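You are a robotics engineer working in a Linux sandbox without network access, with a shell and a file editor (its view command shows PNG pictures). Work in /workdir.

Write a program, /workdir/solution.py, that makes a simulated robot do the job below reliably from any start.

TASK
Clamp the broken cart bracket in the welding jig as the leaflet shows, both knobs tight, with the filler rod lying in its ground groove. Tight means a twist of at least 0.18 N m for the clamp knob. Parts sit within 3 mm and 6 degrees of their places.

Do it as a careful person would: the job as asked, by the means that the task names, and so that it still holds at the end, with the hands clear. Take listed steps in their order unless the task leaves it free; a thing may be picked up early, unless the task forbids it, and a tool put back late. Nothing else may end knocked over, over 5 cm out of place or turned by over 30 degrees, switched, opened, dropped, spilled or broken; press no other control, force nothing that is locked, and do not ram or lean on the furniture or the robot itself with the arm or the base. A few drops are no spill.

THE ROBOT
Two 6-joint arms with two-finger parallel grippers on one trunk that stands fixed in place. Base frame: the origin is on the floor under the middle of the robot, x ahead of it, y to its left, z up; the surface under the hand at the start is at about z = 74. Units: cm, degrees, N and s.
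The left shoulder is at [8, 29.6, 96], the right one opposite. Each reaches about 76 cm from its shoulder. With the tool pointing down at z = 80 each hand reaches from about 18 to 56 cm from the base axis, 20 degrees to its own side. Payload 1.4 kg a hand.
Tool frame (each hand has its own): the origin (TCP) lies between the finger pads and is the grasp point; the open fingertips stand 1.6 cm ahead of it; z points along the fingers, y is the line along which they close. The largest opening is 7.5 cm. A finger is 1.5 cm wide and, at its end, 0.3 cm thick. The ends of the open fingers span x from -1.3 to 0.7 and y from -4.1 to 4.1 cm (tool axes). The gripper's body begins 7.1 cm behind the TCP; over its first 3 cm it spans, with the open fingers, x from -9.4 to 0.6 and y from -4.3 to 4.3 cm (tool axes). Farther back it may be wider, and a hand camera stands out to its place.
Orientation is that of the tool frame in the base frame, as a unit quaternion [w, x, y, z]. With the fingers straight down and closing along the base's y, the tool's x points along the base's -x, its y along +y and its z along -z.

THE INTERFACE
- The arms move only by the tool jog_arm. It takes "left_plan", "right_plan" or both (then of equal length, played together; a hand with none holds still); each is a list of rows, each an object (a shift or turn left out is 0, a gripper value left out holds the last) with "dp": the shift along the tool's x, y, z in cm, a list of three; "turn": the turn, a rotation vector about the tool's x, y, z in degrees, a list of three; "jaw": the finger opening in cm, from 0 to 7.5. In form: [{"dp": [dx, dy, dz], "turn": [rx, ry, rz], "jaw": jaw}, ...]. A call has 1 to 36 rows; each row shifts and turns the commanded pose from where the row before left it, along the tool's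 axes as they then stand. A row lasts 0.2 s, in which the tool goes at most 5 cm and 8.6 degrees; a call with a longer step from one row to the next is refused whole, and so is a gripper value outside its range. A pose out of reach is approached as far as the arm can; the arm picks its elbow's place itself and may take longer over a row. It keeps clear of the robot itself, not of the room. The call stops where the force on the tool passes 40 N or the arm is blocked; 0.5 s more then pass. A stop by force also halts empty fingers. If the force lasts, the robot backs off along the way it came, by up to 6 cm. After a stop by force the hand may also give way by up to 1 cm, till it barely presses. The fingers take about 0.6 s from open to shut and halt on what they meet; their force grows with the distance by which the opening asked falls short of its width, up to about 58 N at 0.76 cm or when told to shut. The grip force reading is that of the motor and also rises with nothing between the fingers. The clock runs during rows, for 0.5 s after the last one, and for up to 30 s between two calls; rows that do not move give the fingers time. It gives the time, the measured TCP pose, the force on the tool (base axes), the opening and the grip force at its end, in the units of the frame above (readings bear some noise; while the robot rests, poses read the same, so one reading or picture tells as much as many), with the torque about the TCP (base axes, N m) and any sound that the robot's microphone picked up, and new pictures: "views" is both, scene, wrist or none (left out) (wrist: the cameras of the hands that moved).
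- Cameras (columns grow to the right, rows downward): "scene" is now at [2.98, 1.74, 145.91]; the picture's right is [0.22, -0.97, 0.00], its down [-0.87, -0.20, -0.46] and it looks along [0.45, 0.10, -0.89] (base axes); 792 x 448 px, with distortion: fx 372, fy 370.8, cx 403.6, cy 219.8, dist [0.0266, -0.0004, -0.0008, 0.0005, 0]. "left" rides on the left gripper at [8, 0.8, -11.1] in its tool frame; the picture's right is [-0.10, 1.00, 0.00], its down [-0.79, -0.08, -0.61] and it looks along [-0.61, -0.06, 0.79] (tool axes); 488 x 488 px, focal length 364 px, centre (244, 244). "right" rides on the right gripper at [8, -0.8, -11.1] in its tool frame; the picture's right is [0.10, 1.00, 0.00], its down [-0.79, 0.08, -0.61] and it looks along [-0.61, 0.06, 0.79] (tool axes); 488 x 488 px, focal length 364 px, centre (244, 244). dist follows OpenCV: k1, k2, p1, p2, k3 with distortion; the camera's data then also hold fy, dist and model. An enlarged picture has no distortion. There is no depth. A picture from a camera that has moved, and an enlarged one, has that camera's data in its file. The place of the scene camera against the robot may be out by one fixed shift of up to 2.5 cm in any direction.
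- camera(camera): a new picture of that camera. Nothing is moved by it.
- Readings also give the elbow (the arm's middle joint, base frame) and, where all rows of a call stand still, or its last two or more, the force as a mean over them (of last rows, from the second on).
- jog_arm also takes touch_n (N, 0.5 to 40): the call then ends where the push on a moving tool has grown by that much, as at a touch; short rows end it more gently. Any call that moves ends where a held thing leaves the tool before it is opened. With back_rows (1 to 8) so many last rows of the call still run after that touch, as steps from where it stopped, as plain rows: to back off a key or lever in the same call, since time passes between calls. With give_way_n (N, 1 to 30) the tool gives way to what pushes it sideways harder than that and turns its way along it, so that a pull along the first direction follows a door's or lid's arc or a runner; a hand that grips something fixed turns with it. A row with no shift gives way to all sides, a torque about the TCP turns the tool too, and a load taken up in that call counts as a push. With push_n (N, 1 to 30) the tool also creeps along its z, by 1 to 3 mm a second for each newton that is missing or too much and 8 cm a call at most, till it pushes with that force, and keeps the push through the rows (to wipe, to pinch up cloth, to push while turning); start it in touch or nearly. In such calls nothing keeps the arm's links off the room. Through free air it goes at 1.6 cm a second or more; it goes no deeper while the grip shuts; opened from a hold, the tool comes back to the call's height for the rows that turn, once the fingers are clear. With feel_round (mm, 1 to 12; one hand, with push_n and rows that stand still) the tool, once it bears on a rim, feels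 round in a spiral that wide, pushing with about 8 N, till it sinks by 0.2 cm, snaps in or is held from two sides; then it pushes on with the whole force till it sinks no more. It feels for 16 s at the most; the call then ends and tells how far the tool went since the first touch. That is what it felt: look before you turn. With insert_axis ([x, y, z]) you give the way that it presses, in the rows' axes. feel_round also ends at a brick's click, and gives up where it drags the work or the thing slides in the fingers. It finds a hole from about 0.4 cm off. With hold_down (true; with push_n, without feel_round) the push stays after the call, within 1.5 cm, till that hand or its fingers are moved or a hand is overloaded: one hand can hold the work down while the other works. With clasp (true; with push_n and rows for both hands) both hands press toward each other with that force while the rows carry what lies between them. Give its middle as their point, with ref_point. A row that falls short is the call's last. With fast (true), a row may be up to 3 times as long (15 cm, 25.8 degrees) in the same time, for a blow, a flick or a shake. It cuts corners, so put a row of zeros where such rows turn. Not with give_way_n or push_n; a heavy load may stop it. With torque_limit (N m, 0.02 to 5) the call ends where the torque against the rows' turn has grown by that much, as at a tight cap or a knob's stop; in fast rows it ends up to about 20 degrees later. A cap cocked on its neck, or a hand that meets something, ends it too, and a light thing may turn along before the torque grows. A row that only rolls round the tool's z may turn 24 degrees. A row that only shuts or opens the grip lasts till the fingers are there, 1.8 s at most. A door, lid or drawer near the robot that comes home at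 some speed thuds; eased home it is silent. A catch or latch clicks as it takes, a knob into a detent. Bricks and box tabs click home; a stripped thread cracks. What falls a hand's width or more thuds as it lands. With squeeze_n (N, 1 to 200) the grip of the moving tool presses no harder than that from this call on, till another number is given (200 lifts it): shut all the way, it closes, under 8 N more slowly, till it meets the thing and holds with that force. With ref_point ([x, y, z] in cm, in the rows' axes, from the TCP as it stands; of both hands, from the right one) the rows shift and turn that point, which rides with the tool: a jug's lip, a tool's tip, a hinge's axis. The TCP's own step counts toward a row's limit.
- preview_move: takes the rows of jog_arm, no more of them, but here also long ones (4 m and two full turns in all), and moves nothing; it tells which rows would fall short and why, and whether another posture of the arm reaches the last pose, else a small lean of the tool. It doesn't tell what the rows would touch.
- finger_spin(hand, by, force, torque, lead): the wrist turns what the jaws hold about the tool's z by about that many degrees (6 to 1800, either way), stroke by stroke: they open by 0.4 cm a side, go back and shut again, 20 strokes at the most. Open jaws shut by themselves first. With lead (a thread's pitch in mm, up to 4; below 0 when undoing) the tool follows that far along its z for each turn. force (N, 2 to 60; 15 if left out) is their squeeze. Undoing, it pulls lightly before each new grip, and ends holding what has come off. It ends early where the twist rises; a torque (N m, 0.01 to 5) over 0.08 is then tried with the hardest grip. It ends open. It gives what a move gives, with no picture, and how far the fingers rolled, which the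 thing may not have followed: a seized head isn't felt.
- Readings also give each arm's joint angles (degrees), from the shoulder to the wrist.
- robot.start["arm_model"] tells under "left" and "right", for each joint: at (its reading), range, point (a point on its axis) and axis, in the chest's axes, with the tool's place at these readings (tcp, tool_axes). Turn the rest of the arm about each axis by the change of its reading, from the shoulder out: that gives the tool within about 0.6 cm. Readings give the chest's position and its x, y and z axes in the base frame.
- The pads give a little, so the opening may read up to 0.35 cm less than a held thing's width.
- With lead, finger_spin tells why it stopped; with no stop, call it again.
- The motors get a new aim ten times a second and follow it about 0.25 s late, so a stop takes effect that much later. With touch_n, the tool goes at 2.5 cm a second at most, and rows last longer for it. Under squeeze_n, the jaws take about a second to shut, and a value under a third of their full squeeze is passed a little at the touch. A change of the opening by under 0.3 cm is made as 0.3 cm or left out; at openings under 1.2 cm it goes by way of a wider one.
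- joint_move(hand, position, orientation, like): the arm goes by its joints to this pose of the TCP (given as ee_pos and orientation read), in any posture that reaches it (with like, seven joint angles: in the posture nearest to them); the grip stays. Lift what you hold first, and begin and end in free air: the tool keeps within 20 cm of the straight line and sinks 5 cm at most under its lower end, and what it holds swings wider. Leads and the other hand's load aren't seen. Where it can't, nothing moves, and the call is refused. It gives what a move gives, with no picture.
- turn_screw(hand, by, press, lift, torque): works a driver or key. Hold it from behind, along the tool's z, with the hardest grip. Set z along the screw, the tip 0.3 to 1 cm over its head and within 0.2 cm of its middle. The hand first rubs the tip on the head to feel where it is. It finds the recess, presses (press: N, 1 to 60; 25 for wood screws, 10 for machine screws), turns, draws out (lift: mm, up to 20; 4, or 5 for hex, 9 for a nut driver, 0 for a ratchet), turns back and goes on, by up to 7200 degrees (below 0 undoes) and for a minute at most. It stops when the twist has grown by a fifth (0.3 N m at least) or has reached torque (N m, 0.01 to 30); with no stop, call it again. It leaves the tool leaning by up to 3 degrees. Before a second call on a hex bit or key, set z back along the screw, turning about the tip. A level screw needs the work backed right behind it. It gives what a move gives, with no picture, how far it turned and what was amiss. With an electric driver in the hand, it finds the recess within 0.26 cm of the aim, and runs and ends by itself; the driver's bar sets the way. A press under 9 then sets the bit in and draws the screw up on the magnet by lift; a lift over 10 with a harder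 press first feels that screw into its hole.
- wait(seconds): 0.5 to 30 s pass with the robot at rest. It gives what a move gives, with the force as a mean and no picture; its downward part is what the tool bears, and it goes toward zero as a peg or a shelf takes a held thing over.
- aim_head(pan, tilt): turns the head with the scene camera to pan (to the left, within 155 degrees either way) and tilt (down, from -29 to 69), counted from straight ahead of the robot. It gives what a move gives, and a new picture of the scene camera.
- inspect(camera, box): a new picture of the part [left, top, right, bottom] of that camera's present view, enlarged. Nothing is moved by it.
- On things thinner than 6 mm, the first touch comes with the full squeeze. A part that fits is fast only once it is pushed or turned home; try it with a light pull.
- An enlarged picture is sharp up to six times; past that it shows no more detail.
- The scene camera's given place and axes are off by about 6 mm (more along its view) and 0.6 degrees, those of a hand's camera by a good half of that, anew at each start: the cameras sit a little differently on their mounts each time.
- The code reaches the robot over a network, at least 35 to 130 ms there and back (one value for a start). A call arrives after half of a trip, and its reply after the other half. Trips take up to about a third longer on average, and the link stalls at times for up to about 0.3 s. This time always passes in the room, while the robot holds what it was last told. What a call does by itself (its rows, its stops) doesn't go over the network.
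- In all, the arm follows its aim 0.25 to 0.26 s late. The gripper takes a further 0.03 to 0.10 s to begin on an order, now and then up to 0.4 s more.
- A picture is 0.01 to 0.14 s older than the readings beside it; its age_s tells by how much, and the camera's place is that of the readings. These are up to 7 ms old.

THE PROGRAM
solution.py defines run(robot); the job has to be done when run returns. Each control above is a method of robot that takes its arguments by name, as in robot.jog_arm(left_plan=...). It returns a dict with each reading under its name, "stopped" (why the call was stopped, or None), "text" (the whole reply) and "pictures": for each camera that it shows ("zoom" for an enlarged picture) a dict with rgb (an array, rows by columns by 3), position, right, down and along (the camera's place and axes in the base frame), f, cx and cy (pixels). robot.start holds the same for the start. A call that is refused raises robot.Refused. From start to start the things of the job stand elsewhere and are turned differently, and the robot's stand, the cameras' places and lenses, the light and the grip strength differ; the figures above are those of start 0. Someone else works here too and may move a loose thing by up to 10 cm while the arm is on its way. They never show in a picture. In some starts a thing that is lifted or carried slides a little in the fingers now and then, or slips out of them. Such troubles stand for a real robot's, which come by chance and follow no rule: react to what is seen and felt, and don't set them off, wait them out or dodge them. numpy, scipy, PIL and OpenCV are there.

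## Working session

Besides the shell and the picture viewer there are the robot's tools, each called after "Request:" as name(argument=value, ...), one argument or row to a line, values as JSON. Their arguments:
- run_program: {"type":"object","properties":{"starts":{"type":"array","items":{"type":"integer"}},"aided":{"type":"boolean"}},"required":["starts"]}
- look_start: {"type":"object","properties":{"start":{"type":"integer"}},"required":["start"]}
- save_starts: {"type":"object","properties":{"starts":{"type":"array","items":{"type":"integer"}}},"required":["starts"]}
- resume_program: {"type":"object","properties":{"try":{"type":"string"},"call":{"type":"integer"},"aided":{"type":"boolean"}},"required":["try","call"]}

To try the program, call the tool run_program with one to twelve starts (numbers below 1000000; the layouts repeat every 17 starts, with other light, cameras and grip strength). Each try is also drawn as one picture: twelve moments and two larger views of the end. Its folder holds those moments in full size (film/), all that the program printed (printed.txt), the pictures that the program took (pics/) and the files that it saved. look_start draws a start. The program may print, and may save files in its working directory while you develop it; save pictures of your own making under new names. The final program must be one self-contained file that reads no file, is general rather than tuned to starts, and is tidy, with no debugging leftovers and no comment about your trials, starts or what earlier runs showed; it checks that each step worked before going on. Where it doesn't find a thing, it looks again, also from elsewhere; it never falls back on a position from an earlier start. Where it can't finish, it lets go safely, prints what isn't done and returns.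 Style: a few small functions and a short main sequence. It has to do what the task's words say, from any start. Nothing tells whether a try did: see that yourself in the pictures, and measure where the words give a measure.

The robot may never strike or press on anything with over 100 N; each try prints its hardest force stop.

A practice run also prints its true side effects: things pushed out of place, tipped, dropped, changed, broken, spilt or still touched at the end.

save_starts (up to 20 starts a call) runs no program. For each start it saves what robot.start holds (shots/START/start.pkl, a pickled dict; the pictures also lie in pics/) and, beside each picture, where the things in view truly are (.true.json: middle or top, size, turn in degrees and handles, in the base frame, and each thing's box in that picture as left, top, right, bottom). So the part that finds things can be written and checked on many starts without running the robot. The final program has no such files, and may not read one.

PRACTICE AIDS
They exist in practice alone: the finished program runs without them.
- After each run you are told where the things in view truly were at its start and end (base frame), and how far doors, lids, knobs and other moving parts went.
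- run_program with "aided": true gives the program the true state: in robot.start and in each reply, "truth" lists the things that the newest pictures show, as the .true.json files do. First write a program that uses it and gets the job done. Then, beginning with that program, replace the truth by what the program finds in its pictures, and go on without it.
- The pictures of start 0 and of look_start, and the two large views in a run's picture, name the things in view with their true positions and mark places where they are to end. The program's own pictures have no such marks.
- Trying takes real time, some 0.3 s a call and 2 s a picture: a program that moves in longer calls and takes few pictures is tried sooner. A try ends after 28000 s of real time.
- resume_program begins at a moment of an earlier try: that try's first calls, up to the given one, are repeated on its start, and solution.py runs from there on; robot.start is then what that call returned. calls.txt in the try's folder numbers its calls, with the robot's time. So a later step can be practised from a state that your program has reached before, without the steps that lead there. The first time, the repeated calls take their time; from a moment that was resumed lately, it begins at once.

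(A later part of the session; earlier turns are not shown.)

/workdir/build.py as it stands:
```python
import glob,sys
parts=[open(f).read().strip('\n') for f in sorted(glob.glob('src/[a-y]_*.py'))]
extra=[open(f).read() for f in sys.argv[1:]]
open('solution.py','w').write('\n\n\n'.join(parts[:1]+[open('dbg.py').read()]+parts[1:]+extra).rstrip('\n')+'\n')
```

```bash
cd /workdir && cat src/i_handle.py src/j_knob.py
```

```text
# ---------------------------------------------------------------- picking up and putting in

def locate(bench, arm, thing, expected, distance):
    """Where a thing shows from the hand, found by way of its holder if it is in one."""
    slot, shape = (thing.seat[1], bench.filled(thing.seat[0])) if thing.seat else (np.eye(4), thing.shape)
    view, turns = arm.look(), (-8, 0, 8) if distance > 1 else (0,)
    others = Shape() if thing.seat else bench.scene(thing).at(expected @ inv(thing.pose))
    from_above = unit(view.camera[:3, 3] - expected[:3, 3])[2]    # a view from the side tells little of the heading
    covariance = spread([0.7, 0.7, np.clip(6 * from_above, 0.3, 3)], [distance / 2, distance / 2, 0.3])
    seen, score, _ = sweep(shape, expected @ inv(slot), view, covariance, distance, turns, others)
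    DBG('   locate', thing.kind, score, motion_between(expected, seen @ slot), view=view, shapes=[shape.at(seen)])
    if score < 0.3:
        raise Trouble(f"the {thing.kind} is not where it was")
    if thing.seat:
        seen, _, _ = fit(thing.shape, seen @ slot, [view], spread(1, 0.05), 0.2, thing.seat[0].shape.at(seen))
    return seen


def approach(bench, arm, thing, grasp, opening):
    """Bring the hand to a pose in a thing's frame, by sight. Gives the thing's pose."""
    seen = thing.pose
    above = apply(seen, thing.shape.corners())[:, 2].max() - apply(seen @ grasp, FINGERS[1].corners())[:, 2].min()
    travel(bench, arm, raised(seen @ grasp, above + 3), jaw=opening, rest=8)
    for distance, height in ((2.5, above + 0.7), (0.5, 0)):
        seen = locate(bench, arm, thing, seen, distance)
        arm.nudge(raised(seen @ grasp, height), arm.mean_pose)
    if norm(motion_between(arm.mean_pose, seen @ grasp)[3:]) > 0.15:
        arm.nudge(seen @ grasp, arm.mean_pose)
    return seen


def pick(bench, move):
    arm, thing = move.arm, move.thing
    seen = approach(bench, arm, thing, move.start, move.opening)
    off = motion_between(np.eye(4), inv(arm.pose) @ seen @ move.start)
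    thing.hold = moved(np.eye(4), off * (0, 1, 0, 1, 0, 1)) @ inv(move.grasp)
    arm.grip(0)
    thing.seat = None
    DBG('   gripped', arm.opening, move.width, move.span, off, arm.force)
    if not max(move.width - 0.55, 0.2) < arm.opening < max(move.span, move.width) + 0.35:
        arm.grip(move.opening)
        raise Trouble(f"the fingers missed the {thing.kind}")
    arm.load = thing
    arm.nudge(raised(arm.pose, 3))


def push(bench, move):
    approach(bench, move.arm, move.thing, move.start, 0)
    move.arm.nudge(pose(1.2 * (move.end - move.thing.pose)[:3, 3]) @ move.arm.pose, pace=0.15)
    bench.record(move.thing, move.end)


def pull(bench, move):
    """Slip a finger under the lobes of a knob, pinch them and draw the knob back over the table."""
    arm, way = move.arm, (move.end - move.thing.pose)[:3, 3]
    approach(bench, arm, move.thing, move.start, move.opening)
    for share, opening in ((-0.2, 0), (1, move.opening)):
        arm.nudge(pose(share * way) @ arm.pose, pace=0.15)
        arm.grip(opening)
        DBG('   pull', tool_numbers(arm.pose), arm.force, arm.opening)
    arm.nudge(pose(0.3 * way) @ arm.pose)
    bench.record(move.thing, move.end)


def on_jig(bench, view, distance):
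    """Put a picture's camera pose right by the jig in it. Gives whether the jig was seen."""
    seen, score, _ = sweep(bench.fixture(), bench.jig, view, spread(1.5, 1), distance)
    if score > 0.35:
        view.camera, view.slack = bench.jig @ inv(seen) @ view.camera, 0.05
    else: DBG('      NOT on jig', score, view=view, shapes=[bench.fixture().at(seen)])
    return score > 0.35


def sight_hand(bench, arm, distance=0.5):
    """The true pose of a hand over the jig, and the picture that shows it."""
    view = arm.look()
    if arm.load:
        view.screen += arm.load.shape.at(arm.pose @ arm.load.hold)
    if not (on_jig(bench, view, distance) or on_jig(bench, view, 3)):
        raise Trouble("the hand does not see the jig")
    hand = view.camera @ inv(arm.mount)
    view.screen = (fingers(arm.opening) + PALM).at(hand)
    return hand, view


def measure(bench, arm):
    """Look at a held part over the jig from both hands, to learn its hold. Gives its true pose."""
    SNAP('measure', bench, arm)
    thing = arm.load
    hand, own = sight_hand(bench, arm, 1.5)
    expected, fixture = hand @ thing.hold, bench.fixture().at(bench.jig)
    far = bench.other(arm).look(expected[:3, 3] / 2 + bench.jig[:3, 3] / 2, 20)
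    far.screen = own.screen + CAMERA_BOX.at(hand) + thing.shape.at(expected)
    views = [own, far] if on_jig(bench, far, 2.5) else [own]
    far.screen = own.screen + CAMERA_BOX.at(hand)
    seen, score = fuse(thing.shape, expected, views, spread(2.5, 0.35), 0.9, fixture)
    DBG('   measure', score, 'slid', motion_between(thing.hold, inv(hand) @ seen), 'hand', motion_between(arm.pose, hand), views=views, shapes=[fixture, thing.shape.at(seen)])
    if score < 0.4:
        raise Trouble(f"the {thing.kind} is not seen in the hand")
    thing.hold = inv(hand) @ seen
    return seen


def held_pose(bench, arm):
    return sight_hand(bench, arm)[0] @ arm.load.hold


def line_up(bench, arm, target):
    """Bring a held part to a pose over the jig. Gives its true pose."""
    thing, seen = arm.load, measure(bench, arm)
    lever = 0.5 * norm(thing.shape.corners()[:, :2]).max()
    for k in range(8):
        miss = motion_between(seen, target)
        miss[2] *= PERIOD.get(thing.kind, 360) > 90
        off = norm(miss[3:5]) + lever * np.radians(abs(miss[2]))
        DBG('      miss', miss, off)
        if off < 0.05 + 0.01 * k and abs(miss[5]) < 0.25 and norm(miss[:2]) < 0.8:
            break
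        gain = 1 if norm(miss[3:]) > 0.5 else np.r_[0.7, 0.7, 0.8, 0.8, 0.8, 0.4]
        arm.nudge(arm.pose @ thing.hold @ inv(seen) @ moved(seen, gain * miss) @ inv(thing.hold))
        seen = held_pose(bench, arm)
    return seen


def sink(arm, depth):
    """Lower the aim slowly. Gives by how much the hand stayed behind."""
    start = arm.pose
    if not arm.nudge(raised(start, -depth), start, pace=0.1):
        return np.inf
    DBG('      sink', depth, motion_between(start, arm.pose), arm.force, arm.moment)
    return depth - start[2, 3] + arm.pose[2, 3]


def lower(arm, depth):
    """Sink in small steps, by that much or till the held part bears on something; then ease off."""
    steps, lag = max(int(np.ceil(depth / 0.6)), 1), 0
    for _ in range(steps):
        lag += sink(arm, depth / steps)
        if lag > 0.55:
            break
    if 0.4 < lag < np.inf:
        sink(arm, 0.2 - lag)


def corner_first(bench, arm, over):
    """Dip a corner of the block into the pocket, slide it against the walls and level it there."""
    def tipped(inset, height, share=1):
        corner = bench.jig @ pose(apply(inv(bench.jig) @ over, arm.load.shape.corners()).min(0))
        return corner @ pose((inset, inset, height), rot([9 * share, -5 * share, 0])) @ inv(corner) @ over

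    seen = line_up(bench, arm, tipped(0.3, 0.3))
    dipped, cornered, sunk = (arm.pose @ arm.load.hold @ inv(seen) @ T @ inv(arm.load.hold)
                                  for T in (tipped(0.3, -0.35), tipped(-0.45, -0.35), tipped(-0.4, -0.8, 0)))
    for target, origin in ((dipped, None), (dipped, None), (cornered, dipped), (sunk, cornered)):
        arm.nudge(target, origin, pace=0.1)
        DBG('      corner', motion_between(target, arm.pose), arm.force)


def enter(bench, arm, goal, entry):
    """Start a held part into its place, which it meets this far over the goal. Gives how far is left."""
    kind = arm.load.kind
    hover = pose((-9 * (kind == "rod"), 0, entry + 2.5)) @ goal    # the dark rod shows only before the bright plate
    travel(bench, arm, hover @ inv(arm.load.hold), rest=8)
    if kind == "block":
        corner_first(bench, arm, raised(goal, entry))
    else:
        seen = line_up(bench, arm, raised(goal, entry + 0.4))
        sink(arm, seen[2, 3] - goal[2, 3] - max(entry - 0.7, -0.25))
    seen = held_pose(bench, arm)
    DBG('      at', motion_between(raised(goal, entry), seen))
    return seen[2, 3] - goal[2, 3]


def place(bench, arm, goal, entry):
    """Put a held part into its place, and let go once it is seen to be well in."""
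    for _ in range(3):
        depth = enter(bench, arm, goal, entry)
        if depth < max(entry - 0.25, 0.3):
            lower(arm, depth + 0.1)
            seen = held_pose(bench, arm)
            DBG('      down', motion_between(goal, seen))
            if seen[2, 3] - goal[2, 3] < max(entry / 2, 0.65):
                return arm.grip(arm.opening + 0.9)
    raise Trouble(f"the {arm.load.kind} does not go in")


def slide(bench, rod, goal):
    """Take the rod by its near end, and draw it along its groove. Gives the arm that did it."""
    off = apply(inv(goal), rod.pose[:3, 3])[0]
    start = goal @ flat(min(off, 0) - 2.6, 0, -0.4) @ pinching(np.zeros(3), 0, 22)
    arm = max(bench.arms, key=lambda arm: arm.spare(start))
    travel(bench, arm, raised(start, 3), jaw=2.3, rest=8)
    for height in (1, 0, 0):
        arm.nudge(arm.pose @ inv(sight_hand(bench, arm, 1.5)[0]) @ raised(start, height))
    arm.grip(0)
    end = pose(-off * goal[:3, 0]) @ arm.pose
    for _ in range(2):
        arm.nudge(end, pace=0.1)
        DBG('   slide', arm.opening, motion_between(end, arm.pose), arm.force)
    arm.grip(2.3)
    bench.record(rod, goal)
    return arm


def put_down(bench, arm, spot):
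    """Set a held thing on the table."""
    thing = arm.load
    travel(bench, arm, raised(spot, 2) @ inv(thing.hold), rest=6)
    view = arm.look()
    seen, score = fuse(thing.shape, arm.pose @ thing.hold, [view], spread(2.5, 0.35), 0.9)
    DBG('   put down', score, motion_between(thing.hold, inv(arm.pose) @ seen), view=view, shapes=[thing.shape.at(seen)])
    if score > 0.45:
        thing.hold = inv(arm.pose) @ seen
    spot = levelled(thing.kind, arm.pose @ thing.hold)
    spot = raised(spot, TABLE - apply(spot, thing.shape.corners())[:, 2].min())
    arm.nudge(raised(spot, 0.6) @ inv(thing.hold))
    lower(arm, (arm.pose @ thing.hold)[2, 3] - spot[2, 3] + 0.4)
    arm.grip(arm.opening + 1.5)
    bench.record(thing, spot)
# ---------------------------------------------------------------- the knobs

TIGHT = 0.33    # N m as read: twice what is asked, since the joints' friction shows in the reading


def swing(arm, seat, grasp, start, end, **options):
    """Turn the hand about the axis of a knob, following its thread."""
    angles = np.linspace(start, end, int(abs(end - start) / 7) + 2)[1:]
    aims = [arm.reading_for(seat @ flat(z=PITCH * angle / 360, yaw=angle) @ grasp) for angle in angles]
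    done = arm.follow([arm.aim, *path_between(arm.aim, aims[0], 1.4), *aims[1:]], **options)
    DBG('      swing', round(start), round(end), done, arm.force, arm.moment, arm.opening)
    return done


def start_thread(bench, arm, goal, entry):
    """Set a held knob on its stud and turn it, till it holds against a light pull."""
    for _ in range(3):
        enter(bench, arm, goal, entry)
        hold = arm.load.hold
        seat = flat(*(arm.truly(arm.aim) @ hold)[:3, 3], heading(arm.pose @ hold))
        swing(arm, seat, inv(hold), 0, -STROKE)
        if sink(arm, -1.1) < -0.68:
            sink(arm, 0.9)
            arm.grip(5)
            return swing(arm, seat, inv(hold), -STROKE, 0)
    raise Trouble("the knob does not take its thread")


def sight_knob(bench, arm, knob):
    """Measure how far a knob is screwed on. Gives its pose as the arm has to take it."""
    hand, view = sight_hand(bench, arm)
    seen, score, _ = fit(knob.shape, knob.pose, [view], spread([0.3, 0.3, 8], [0.02, 0.02, 0.2]), 0.3)
    DBG('   knob', score, motion_between(knob.pose, seen), seen[2, 3] - TABLE, view=view, shapes=[knob.shape.at(seen)])
    if score > 0.3:
        knob.pose = raised(knob.pose, seen[2, 3] - knob.pose[2, 3])
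    return arm.pose @ inv(hand) @ knob.pose


def turn_knob(arm, seat, grasp):
    """One stroke, in small steps from where the twist rises. Yields the twist after each of those."""
    if not swing(arm, seat, grasp, 0, -STROKE - 1, jaw=0, torque_limit=0.25):
        for angle in np.arange(heading(inv(seat) @ arm.pose @ inv(grasp)), 4 - STROKE, -6):
            swing(arm, seat, grasp, angle, angle - 6, rest=3)
            yield arm.moment[2]


def tighten(bench, arm, knob, grasp):
    """Screw a knob down until two readings have shown it tight."""
    tight = 0
    for stroke in range(50):
        if stroke % 5 == 0:
            seat = sight_knob(bench, arm, knob)
            arm.nudge(seat @ grasp)
            arm.aim = arm.reading_for(seat @ grasp)
        for twist in turn_knob(arm, seat, grasp):
            tight += twist > TIGHT
            if tight == 2:
                knob.pose = knob.pose @ flat(yaw=heading(inv(seat) @ arm.pose @ inv(grasp)))
                return arm.grip(5)
        swing(arm, seat, grasp, -STROKE, 0, jaw=5)
        seat, knob.pose = (raised(T, -PITCH * STROKE / 360) for T in (seat, knob.pose))
    raise Trouble("the knob does not get tight")
```

```bash
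cd /workdir && cat src/k_hunt.py src/l_main.py
```

```text
# ---------------------------------------------------------------- what has fallen or is missing

def hand_views(bench, thing, arm, place):
    """Pictures of a place from two sides, as far as this arm gets there."""
    planner, views = Planner(bench, thing), []
    for turns in ((35, 15, 0), (-35, -15)):
        tools = np.array([arm.viewpoint(place, bearing(place - arm.base) + turn, tilt, 27)
                          for turn in turns for tilt in (15, -5, 30, -25, 45)])
        tools = tools[room(widened(bench.clutter, 4), tools, BODY) > 0]
        for T in tools[planner.costs(tools, np.zeros(len(tools)), 1)[bench.arms.index(arm)] < 5]:
            if confirmed(arm, T, 7.5) and route(bench, arm, T):
                travel(bench, arm, T, jaw=7.5, rest=8)
                views.append(arm.look())
                break
    go_home(bench, arm)
    return views


def close_views(bench, thing, place):
    """Pictures of a place: from the head, and from the nearer hand or else the other."""
    arm, head = bench.arms[int(place[1] < 0)], bench.look(place, 20)
    views = hand_views(bench, thing, arm, place) or hand_views(bench, thing, bench.other(arm), place)
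    if norm(place - bench.jig[:3, 3]) < 16:
        for view in views:
            on_jig(bench, view, 1.5)
    return [head, *views]


def guesses(thing, shape, view, place, reach):
    """Poses that explain a picture, for each way in which the thing may lie and for several heights."""
    eye = view.camera[:3, 3]
    for rest in rests(thing.kind):
        found = [T for _, T in search(shape.at(rest), 360, view, place[:2], reach)]
        for T in found[:1] + [T for T in found if abs(T - found[0]).max() > 0.7][:1]:
            sight = eye - T[:3, 3]
            yield from (pose(sight * height / sight[2]) @ T @ rest for height in (0, 1.5, 3, 4.5))


def examine(bench, thing, place, clues):
    """The merit and the pose of the best match for a thing that lies in any way near a place."""
    shape, scene, views = bench.filled(thing), bench.scene(thing), close_views(bench, thing, place)
    SNAP('examine', bench, thing, place, [(view.camera, view.screen) for view in views], big=True)
    heights, points = height_map(scene), surface(shape, 0.7)

    def gaps(T):
        return np.subtract(*sample(heights, T[None], points))[0]

    def possible(T, slack):
        return (gaps(T).min() < slack and apply(T, points)[:, 2].min() > TABLE - slack
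                and all(norm((T - twin.pose)[:3, 3]) > 1 for twin in bench.twins(thing)))

    def merit(T, score):
        cells = bench.table.covered_by(shape.at(T))
        return score + 0.2 if clues[cells].sum() > cells.sum() / 4 else score - (gaps(T) < -0.3).mean()

    starts = [T for view, reach in zip(views, (3, 6)) for T in guesses(thing, shape, view, place, reach)]
    starts += [thing.pose] * (thing.pose is not None)
    fits = [fuse(shape, T, views, spread([8, 8, 4], 1), 1.5, scene) for T in starts if possible(T, 1.2)]
    best, T = max(((merit(T, score), T) for T, score in fits if possible(T, 0.7)), key=lambda pair: pair[0], default=(0, None))
    if best:
        DBG('   examined', thing.kind, place, best, T[:3, 3], T[2, :3], gaps(T).min(), len(fits), views=views, shapes=[shape.at(T)])
        if norm(motion_between(T, levelled(thing.kind, T))[:3]) < 5:
            T = levelled(thing.kind, T)
        T = raised(T, max(-gaps(T).min() * (gaps(T).min() > -0.2), TABLE - apply(T, points)[:, 2].min()))
    return best, T


def clues_to(bench, thing):
    """The cells in which a thing may show: what is unexplained or, once it has been seen, its place and what is new."""
    table = bench.table
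    clues = ~table.bare & ~grown(table.covered_by(bench.scene(thing)), 0.4)
    if thing.sighting:
        T, colours = thing.sighting
        clues = clues & table.changed(bench.first_colours) | table.changed(colours) | table.covered_by(thing.shape.at(T))
    hands = sum(((fingers(0) + fingers(7.5) + PALM).at(arm.home) for arm in bench.arms), Shape())
    twins = sum((twin.shape.at(twin.pose) for twin in bench.twins(thing)), Shape())
    return clues & table.top & ~grown(table.covered_by(hands), 5) & ~table.covered_by(twins)


def hunt(bench, thing):
    """Look closely at the clues to a thing, then where it was last, then at the jig."""
    last = (bench.jig if thing.pose is None else thing.pose @ pose(thing.shape.middle()))[:2, 3]
    clues = clues_to(bench, thing)
    spots = bench.table.spots(clues & ~bench.table.bare, 2, 0 if thing.sighting else 0.35)
    visited, best = [], (0.64, None)
    for place in sorted(spots, key=lambda spot: norm(spot - last))[:6] + [last, bench.jig[:2, 3]]:
        if best[0] < 0.78 and all(norm(place - other) > 3 for other in visited):
            visited.append(place)
            best = max(best, examine(bench, thing, np.r_[place, TABLE + 1], clues), key=lambda pair: pair[0])
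    bench.record(thing, best[1])
    thing.examined, bench.clutter = True, bench.table.clutter(bench.taken())
# ---------------------------------------------------------------- the job

def withdraw(bench, arm):
    arm.nudge(raised(arm.pose, 4))
    go_home(bench, arm)


def in_place(thing, T, goal):
    period, limit = PERIOD.get(thing.kind, 360), 0.22 if thing.kind == "rod" else 0.3
    askew = abs((heading(T) - heading(goal) + period / 2) % period - period / 2) if period > 90 else 0
    return norm(T[:3, 3] - goal[:3, 3]) < limit and T[2, 2] > np.cos(np.radians(5)) and askew < 4


def in_groove(rod, goal):
    ends = apply(inv(goal) @ rod.pose, np.array([[-3.5, 0, 0.25], [3.5, 0, 0.25]]))
    return (abs(ends) < (4.7, 0.4, 0.85)).all()


def seated(bench, thing):
    """Whether a part shows in its place, to the head and to the hands."""
    SNAP('seated', bench, thing)
    middle, fixture = bench.jig[:3, 3] + 2 * UP, bench.fixture(thing).at(bench.jig)
    views = [eye.look(middle, 20) for eye in (bench, *bench.arms)]
    views = [view for view in views if on_jig(bench, view, 2.5)]
    starts = [thing.pose @ flat(x) for x in (np.linspace(-1.2, 1.2, 9) if thing.kind == "rod" else [0])]
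    fits = [fit(thing.shape, T, views, spread(2, 0.3), 0.5, fixture) for T in starts]
    seen, score, _ = max(fits, key=lambda result: result[1])
    DBG('SEATED', thing.kind, score, motion_between(thing.pose, seen), views=views, shapes=[fixture, thing.shape.at(seen)])
    return score > 0.5 and in_place(thing, seen, thing.pose)


def candidates(bench, kind):
    """The loose parts of a kind that are seen. One that has gone astray comes first."""
    bench.survey()
    things = [thing for thing in bench.things if thing.kind == kind and not thing.placed]
    for thing in things:
        if thing.astray():
            hunt(bench, thing)
            if thing.seen:
                return [thing]
    for thing in things:
        if not any(thing.seen for thing in things) and not thing.astray():
            hunt(bench, thing.seat[0] if thing.seat else thing)
    if not any(thing.seen for thing in things):
        raise Trouble(f"no {kind} is to be seen")
    return [thing for thing in things if thing.seen]


def next_move(bench, things, goals, rise):
    """The best move with one of these things. One that is hard to get at is looked at closely first."""
    move = min((Planner(bench, thing).plan(goals, rise) for thing in things), key=lambda move: move.cost)
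    thing = move.thing or things[0]
    if (move.cost > 10 or len(thing.failed) > 1) and not thing.examined and not thing.seat:
        hunt(bench, thing)
        move = Planner(bench, thing).plan(goals, rise) if thing.seen else Move(np.inf)
    if move.cost == np.inf:
        raise Trouble(f"the {thing.kind} is out of reach")
    return move


def carry(bench, move, goal, entry):
    """Pick a part up, and set it down for a new grasp or put it in. Gives whether it is in its place."""
    arm, thing = move.arm, move.thing
    thing.failed.append((arm, move.grasp))
    pick(bench, move)
    if not move.final:
        put_down(bench, arm, move.end)
    elif thing.kind == "knob":
        start_thread(bench, arm, move.end, entry)
        thing.pose = move.end
        return True
    else:
        place(bench, arm, move.end, entry)
        thing.pose = goal
    thing.failed.pop()
    withdraw(bench, arm)
    return move.final and seated(bench, thing)


def advance(bench, kind, goal, entry):
    """Make the best next move for a step of the leaflet. Gives the move once the part is in its place."""
    things, goals = candidates(bench, kind), goal_poses(bench, kind, goal)
    SNAP('plan', bench, kind, goal, entry, big=True)
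    first, goal, entry = things[0], bench.jig @ goal, TABLE + entry - goals[0][2, 3]
    if kind != "knob" and in_place(first, first.pose, goal):
        return Move(0, first)
    if kind == "rod" and in_groove(first, goal):
        DBG('STEP slide', '-', goal[:3, 3] - first.pose[:3, 3])
        withdraw(bench, slide(bench, first, goal))
        return Move(0, first) if seated(bench, first) else None
    move = next_move(bench, things, goals, entry + 1.5)
    if move.grasp is None:
        DBG('STEP push', move.arm.name, move.cost, tool_numbers(move.thing.pose @ move.start), move.end[:3, 3] - move.thing.pose[:3, 3])
        (pull if move.opening else push)(bench, move)
        return withdraw(bench, move.arm)
    DBG('STEP', kind, move.arm.name, move.cost, tool_numbers(move.thing.pose @ move.start), tool_numbers(move.end @ move.grasp), 'twist', norm(motion_between(move.start, move.grasp)[:3]), move.grasp[:3, 3], move.opening)
    return move if carry(bench, move, goal, entry) else None


def set_aside(bench, arm):
    """Put what a hand holds on the nearest free spot, or else on what is under it."""
    planner, grasp = Planner(bench, arm.load), inv(arm.load.hold)
    spots = planner.spots(True)
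    costs = planner.costs(spots @ grasp, np.full(len(spots), arm.opening), 3)[bench.arms.index(arm)]
    costs += 5 * (spots[:, 2, 2] < 0.9) + norm(spots[:, :3, 3] - arm.pose[:3, 3]) / 20
    for k in np.argsort(costs)[:20]:
        if costs[k] < np.inf and confirmed(arm, spots[k] @ grasp, arm.opening + 1.5):
            return put_down(bench, arm, spots[k])
    lower(arm, arm.pose[2, 3] - TABLE)
    arm.load.pose = arm.pose @ arm.load.hold
    arm.grip(arm.opening + 1.5)


def clear_hands(bench):
    """Set down what a hand still holds, and bring both hands out of the way."""
    for arm, _ in itertools.product(bench.arms, range(3)):
        try:
            if arm.load:
                set_aside(bench, arm)
            if norm(motion_between(arm.pose, arm.home)[3:]) > 5:
                arm.grip(arm.opening + 1)
                withdraw(bench, arm)
        except (Trouble, bench.robot.Refused) as trouble:
            DBG('TROUBLE in clearing', trouble)
            continue


def bring_in(bench, kind, goal, entry):
    """Get a part into its place, with fresh tries where something goes wrong. Gives the last move."""
    troubles = []
    for _ in range(14):
        try:
            move = advance(bench, kind, goal, entry)
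            if move:
                return move
        except (Trouble, bench.robot.Refused) as trouble:
            DBG('TROUBLE', trouble)
            troubles.append(str(trouble))
            if len(troubles) > 6 or troubles.count(troubles[-1]) > 3:
                raise
            clear_hands(bench)
    raise Trouble(f"the {kind} does not get into its place")


def carry_out(bench, kind, goal, entry):
    move = bring_in(bench, kind, goal, entry)
    if kind == "knob":
        tighten(bench, move.arm, move.thing, move.grasp)
        withdraw(bench, move.arm)
    move.thing.placed, move.thing.pose = True, flat(*(bench.jig @ goal)[:3, 3], heading(move.thing.pose))


@logged
def run(robot):
    bench, steps = Bench(robot), list(STEPS)
    try:
        for arm in bench.arms:
            arm.move(arm.home, rest=4)
        bench.find_jig()
        for arm in bench.arms:
            calibrate(bench, arm)
        while steps:
            carry_out(bench, *steps[0])
            steps.pop(0)
        print("Done.")
    except (Trouble, robot.Refused) as trouble:
        clear_hands(bench)
        print(f"Not done ({trouble}):", ", ".join(kind for kind, _, _ in steps))
```

```bash
cd /workdir && python3 build.py && python3 -c "import ast;ast.parse(open('solution.py').read())" && cat st.py t50.py
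```

```text
import sys,glob,re
for f in sorted(glob.glob(f'runs/{sys.argv[1]}_start*/dbg.txt'),key=lambda f:int(f.split('start')[1].split('/')[0])):
    out=[];cur=None
    for l in open(f):
        l=l.split('] ',1)[-1].strip()
        if l.startswith('STEP'): w=l.split(); out.append(f' {w[1][:3]}.{w[2][0]}')
        elif l.startswith('FETCH'): out.append(' FETCH')
        elif l.startswith('at '): out.append('+')
        elif l.startswith('put down'): out.append('v')
        elif l.startswith('TROUBLE'): out.append(f'!({l[8:].replace("the ","")})')
        elif l.startswith('DROP'): out.append('DROP')
        elif l.startswith('NOT on'): out.append('N')
        elif l.startswith('UNSEATED'): out.append('U')
        elif l.startswith('Traceback'): out.append('CRASH')
        elif l.startswith('stop') and 'torque grew' not in l: out.append('S')
    print(f.split('start')[1].split('/')[0]+':',''.join(out))
import pickle,glob,re
for f in sorted(glob.glob('runs/0[234]*/log.pkl')):
    try: L=pickle.load(open(f,'rb'))
    except Exception as e: continue
    out=[]
    for n,(name,k,r) in enumerate(L):
        for l in r.get('text','').split('\n'):
            if 'leant' in l or 'blocked' in l or 'brush' in l or 'struck' in l: out.append((n,l[:110]))
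    if out: print(f[5:-8],out)
```

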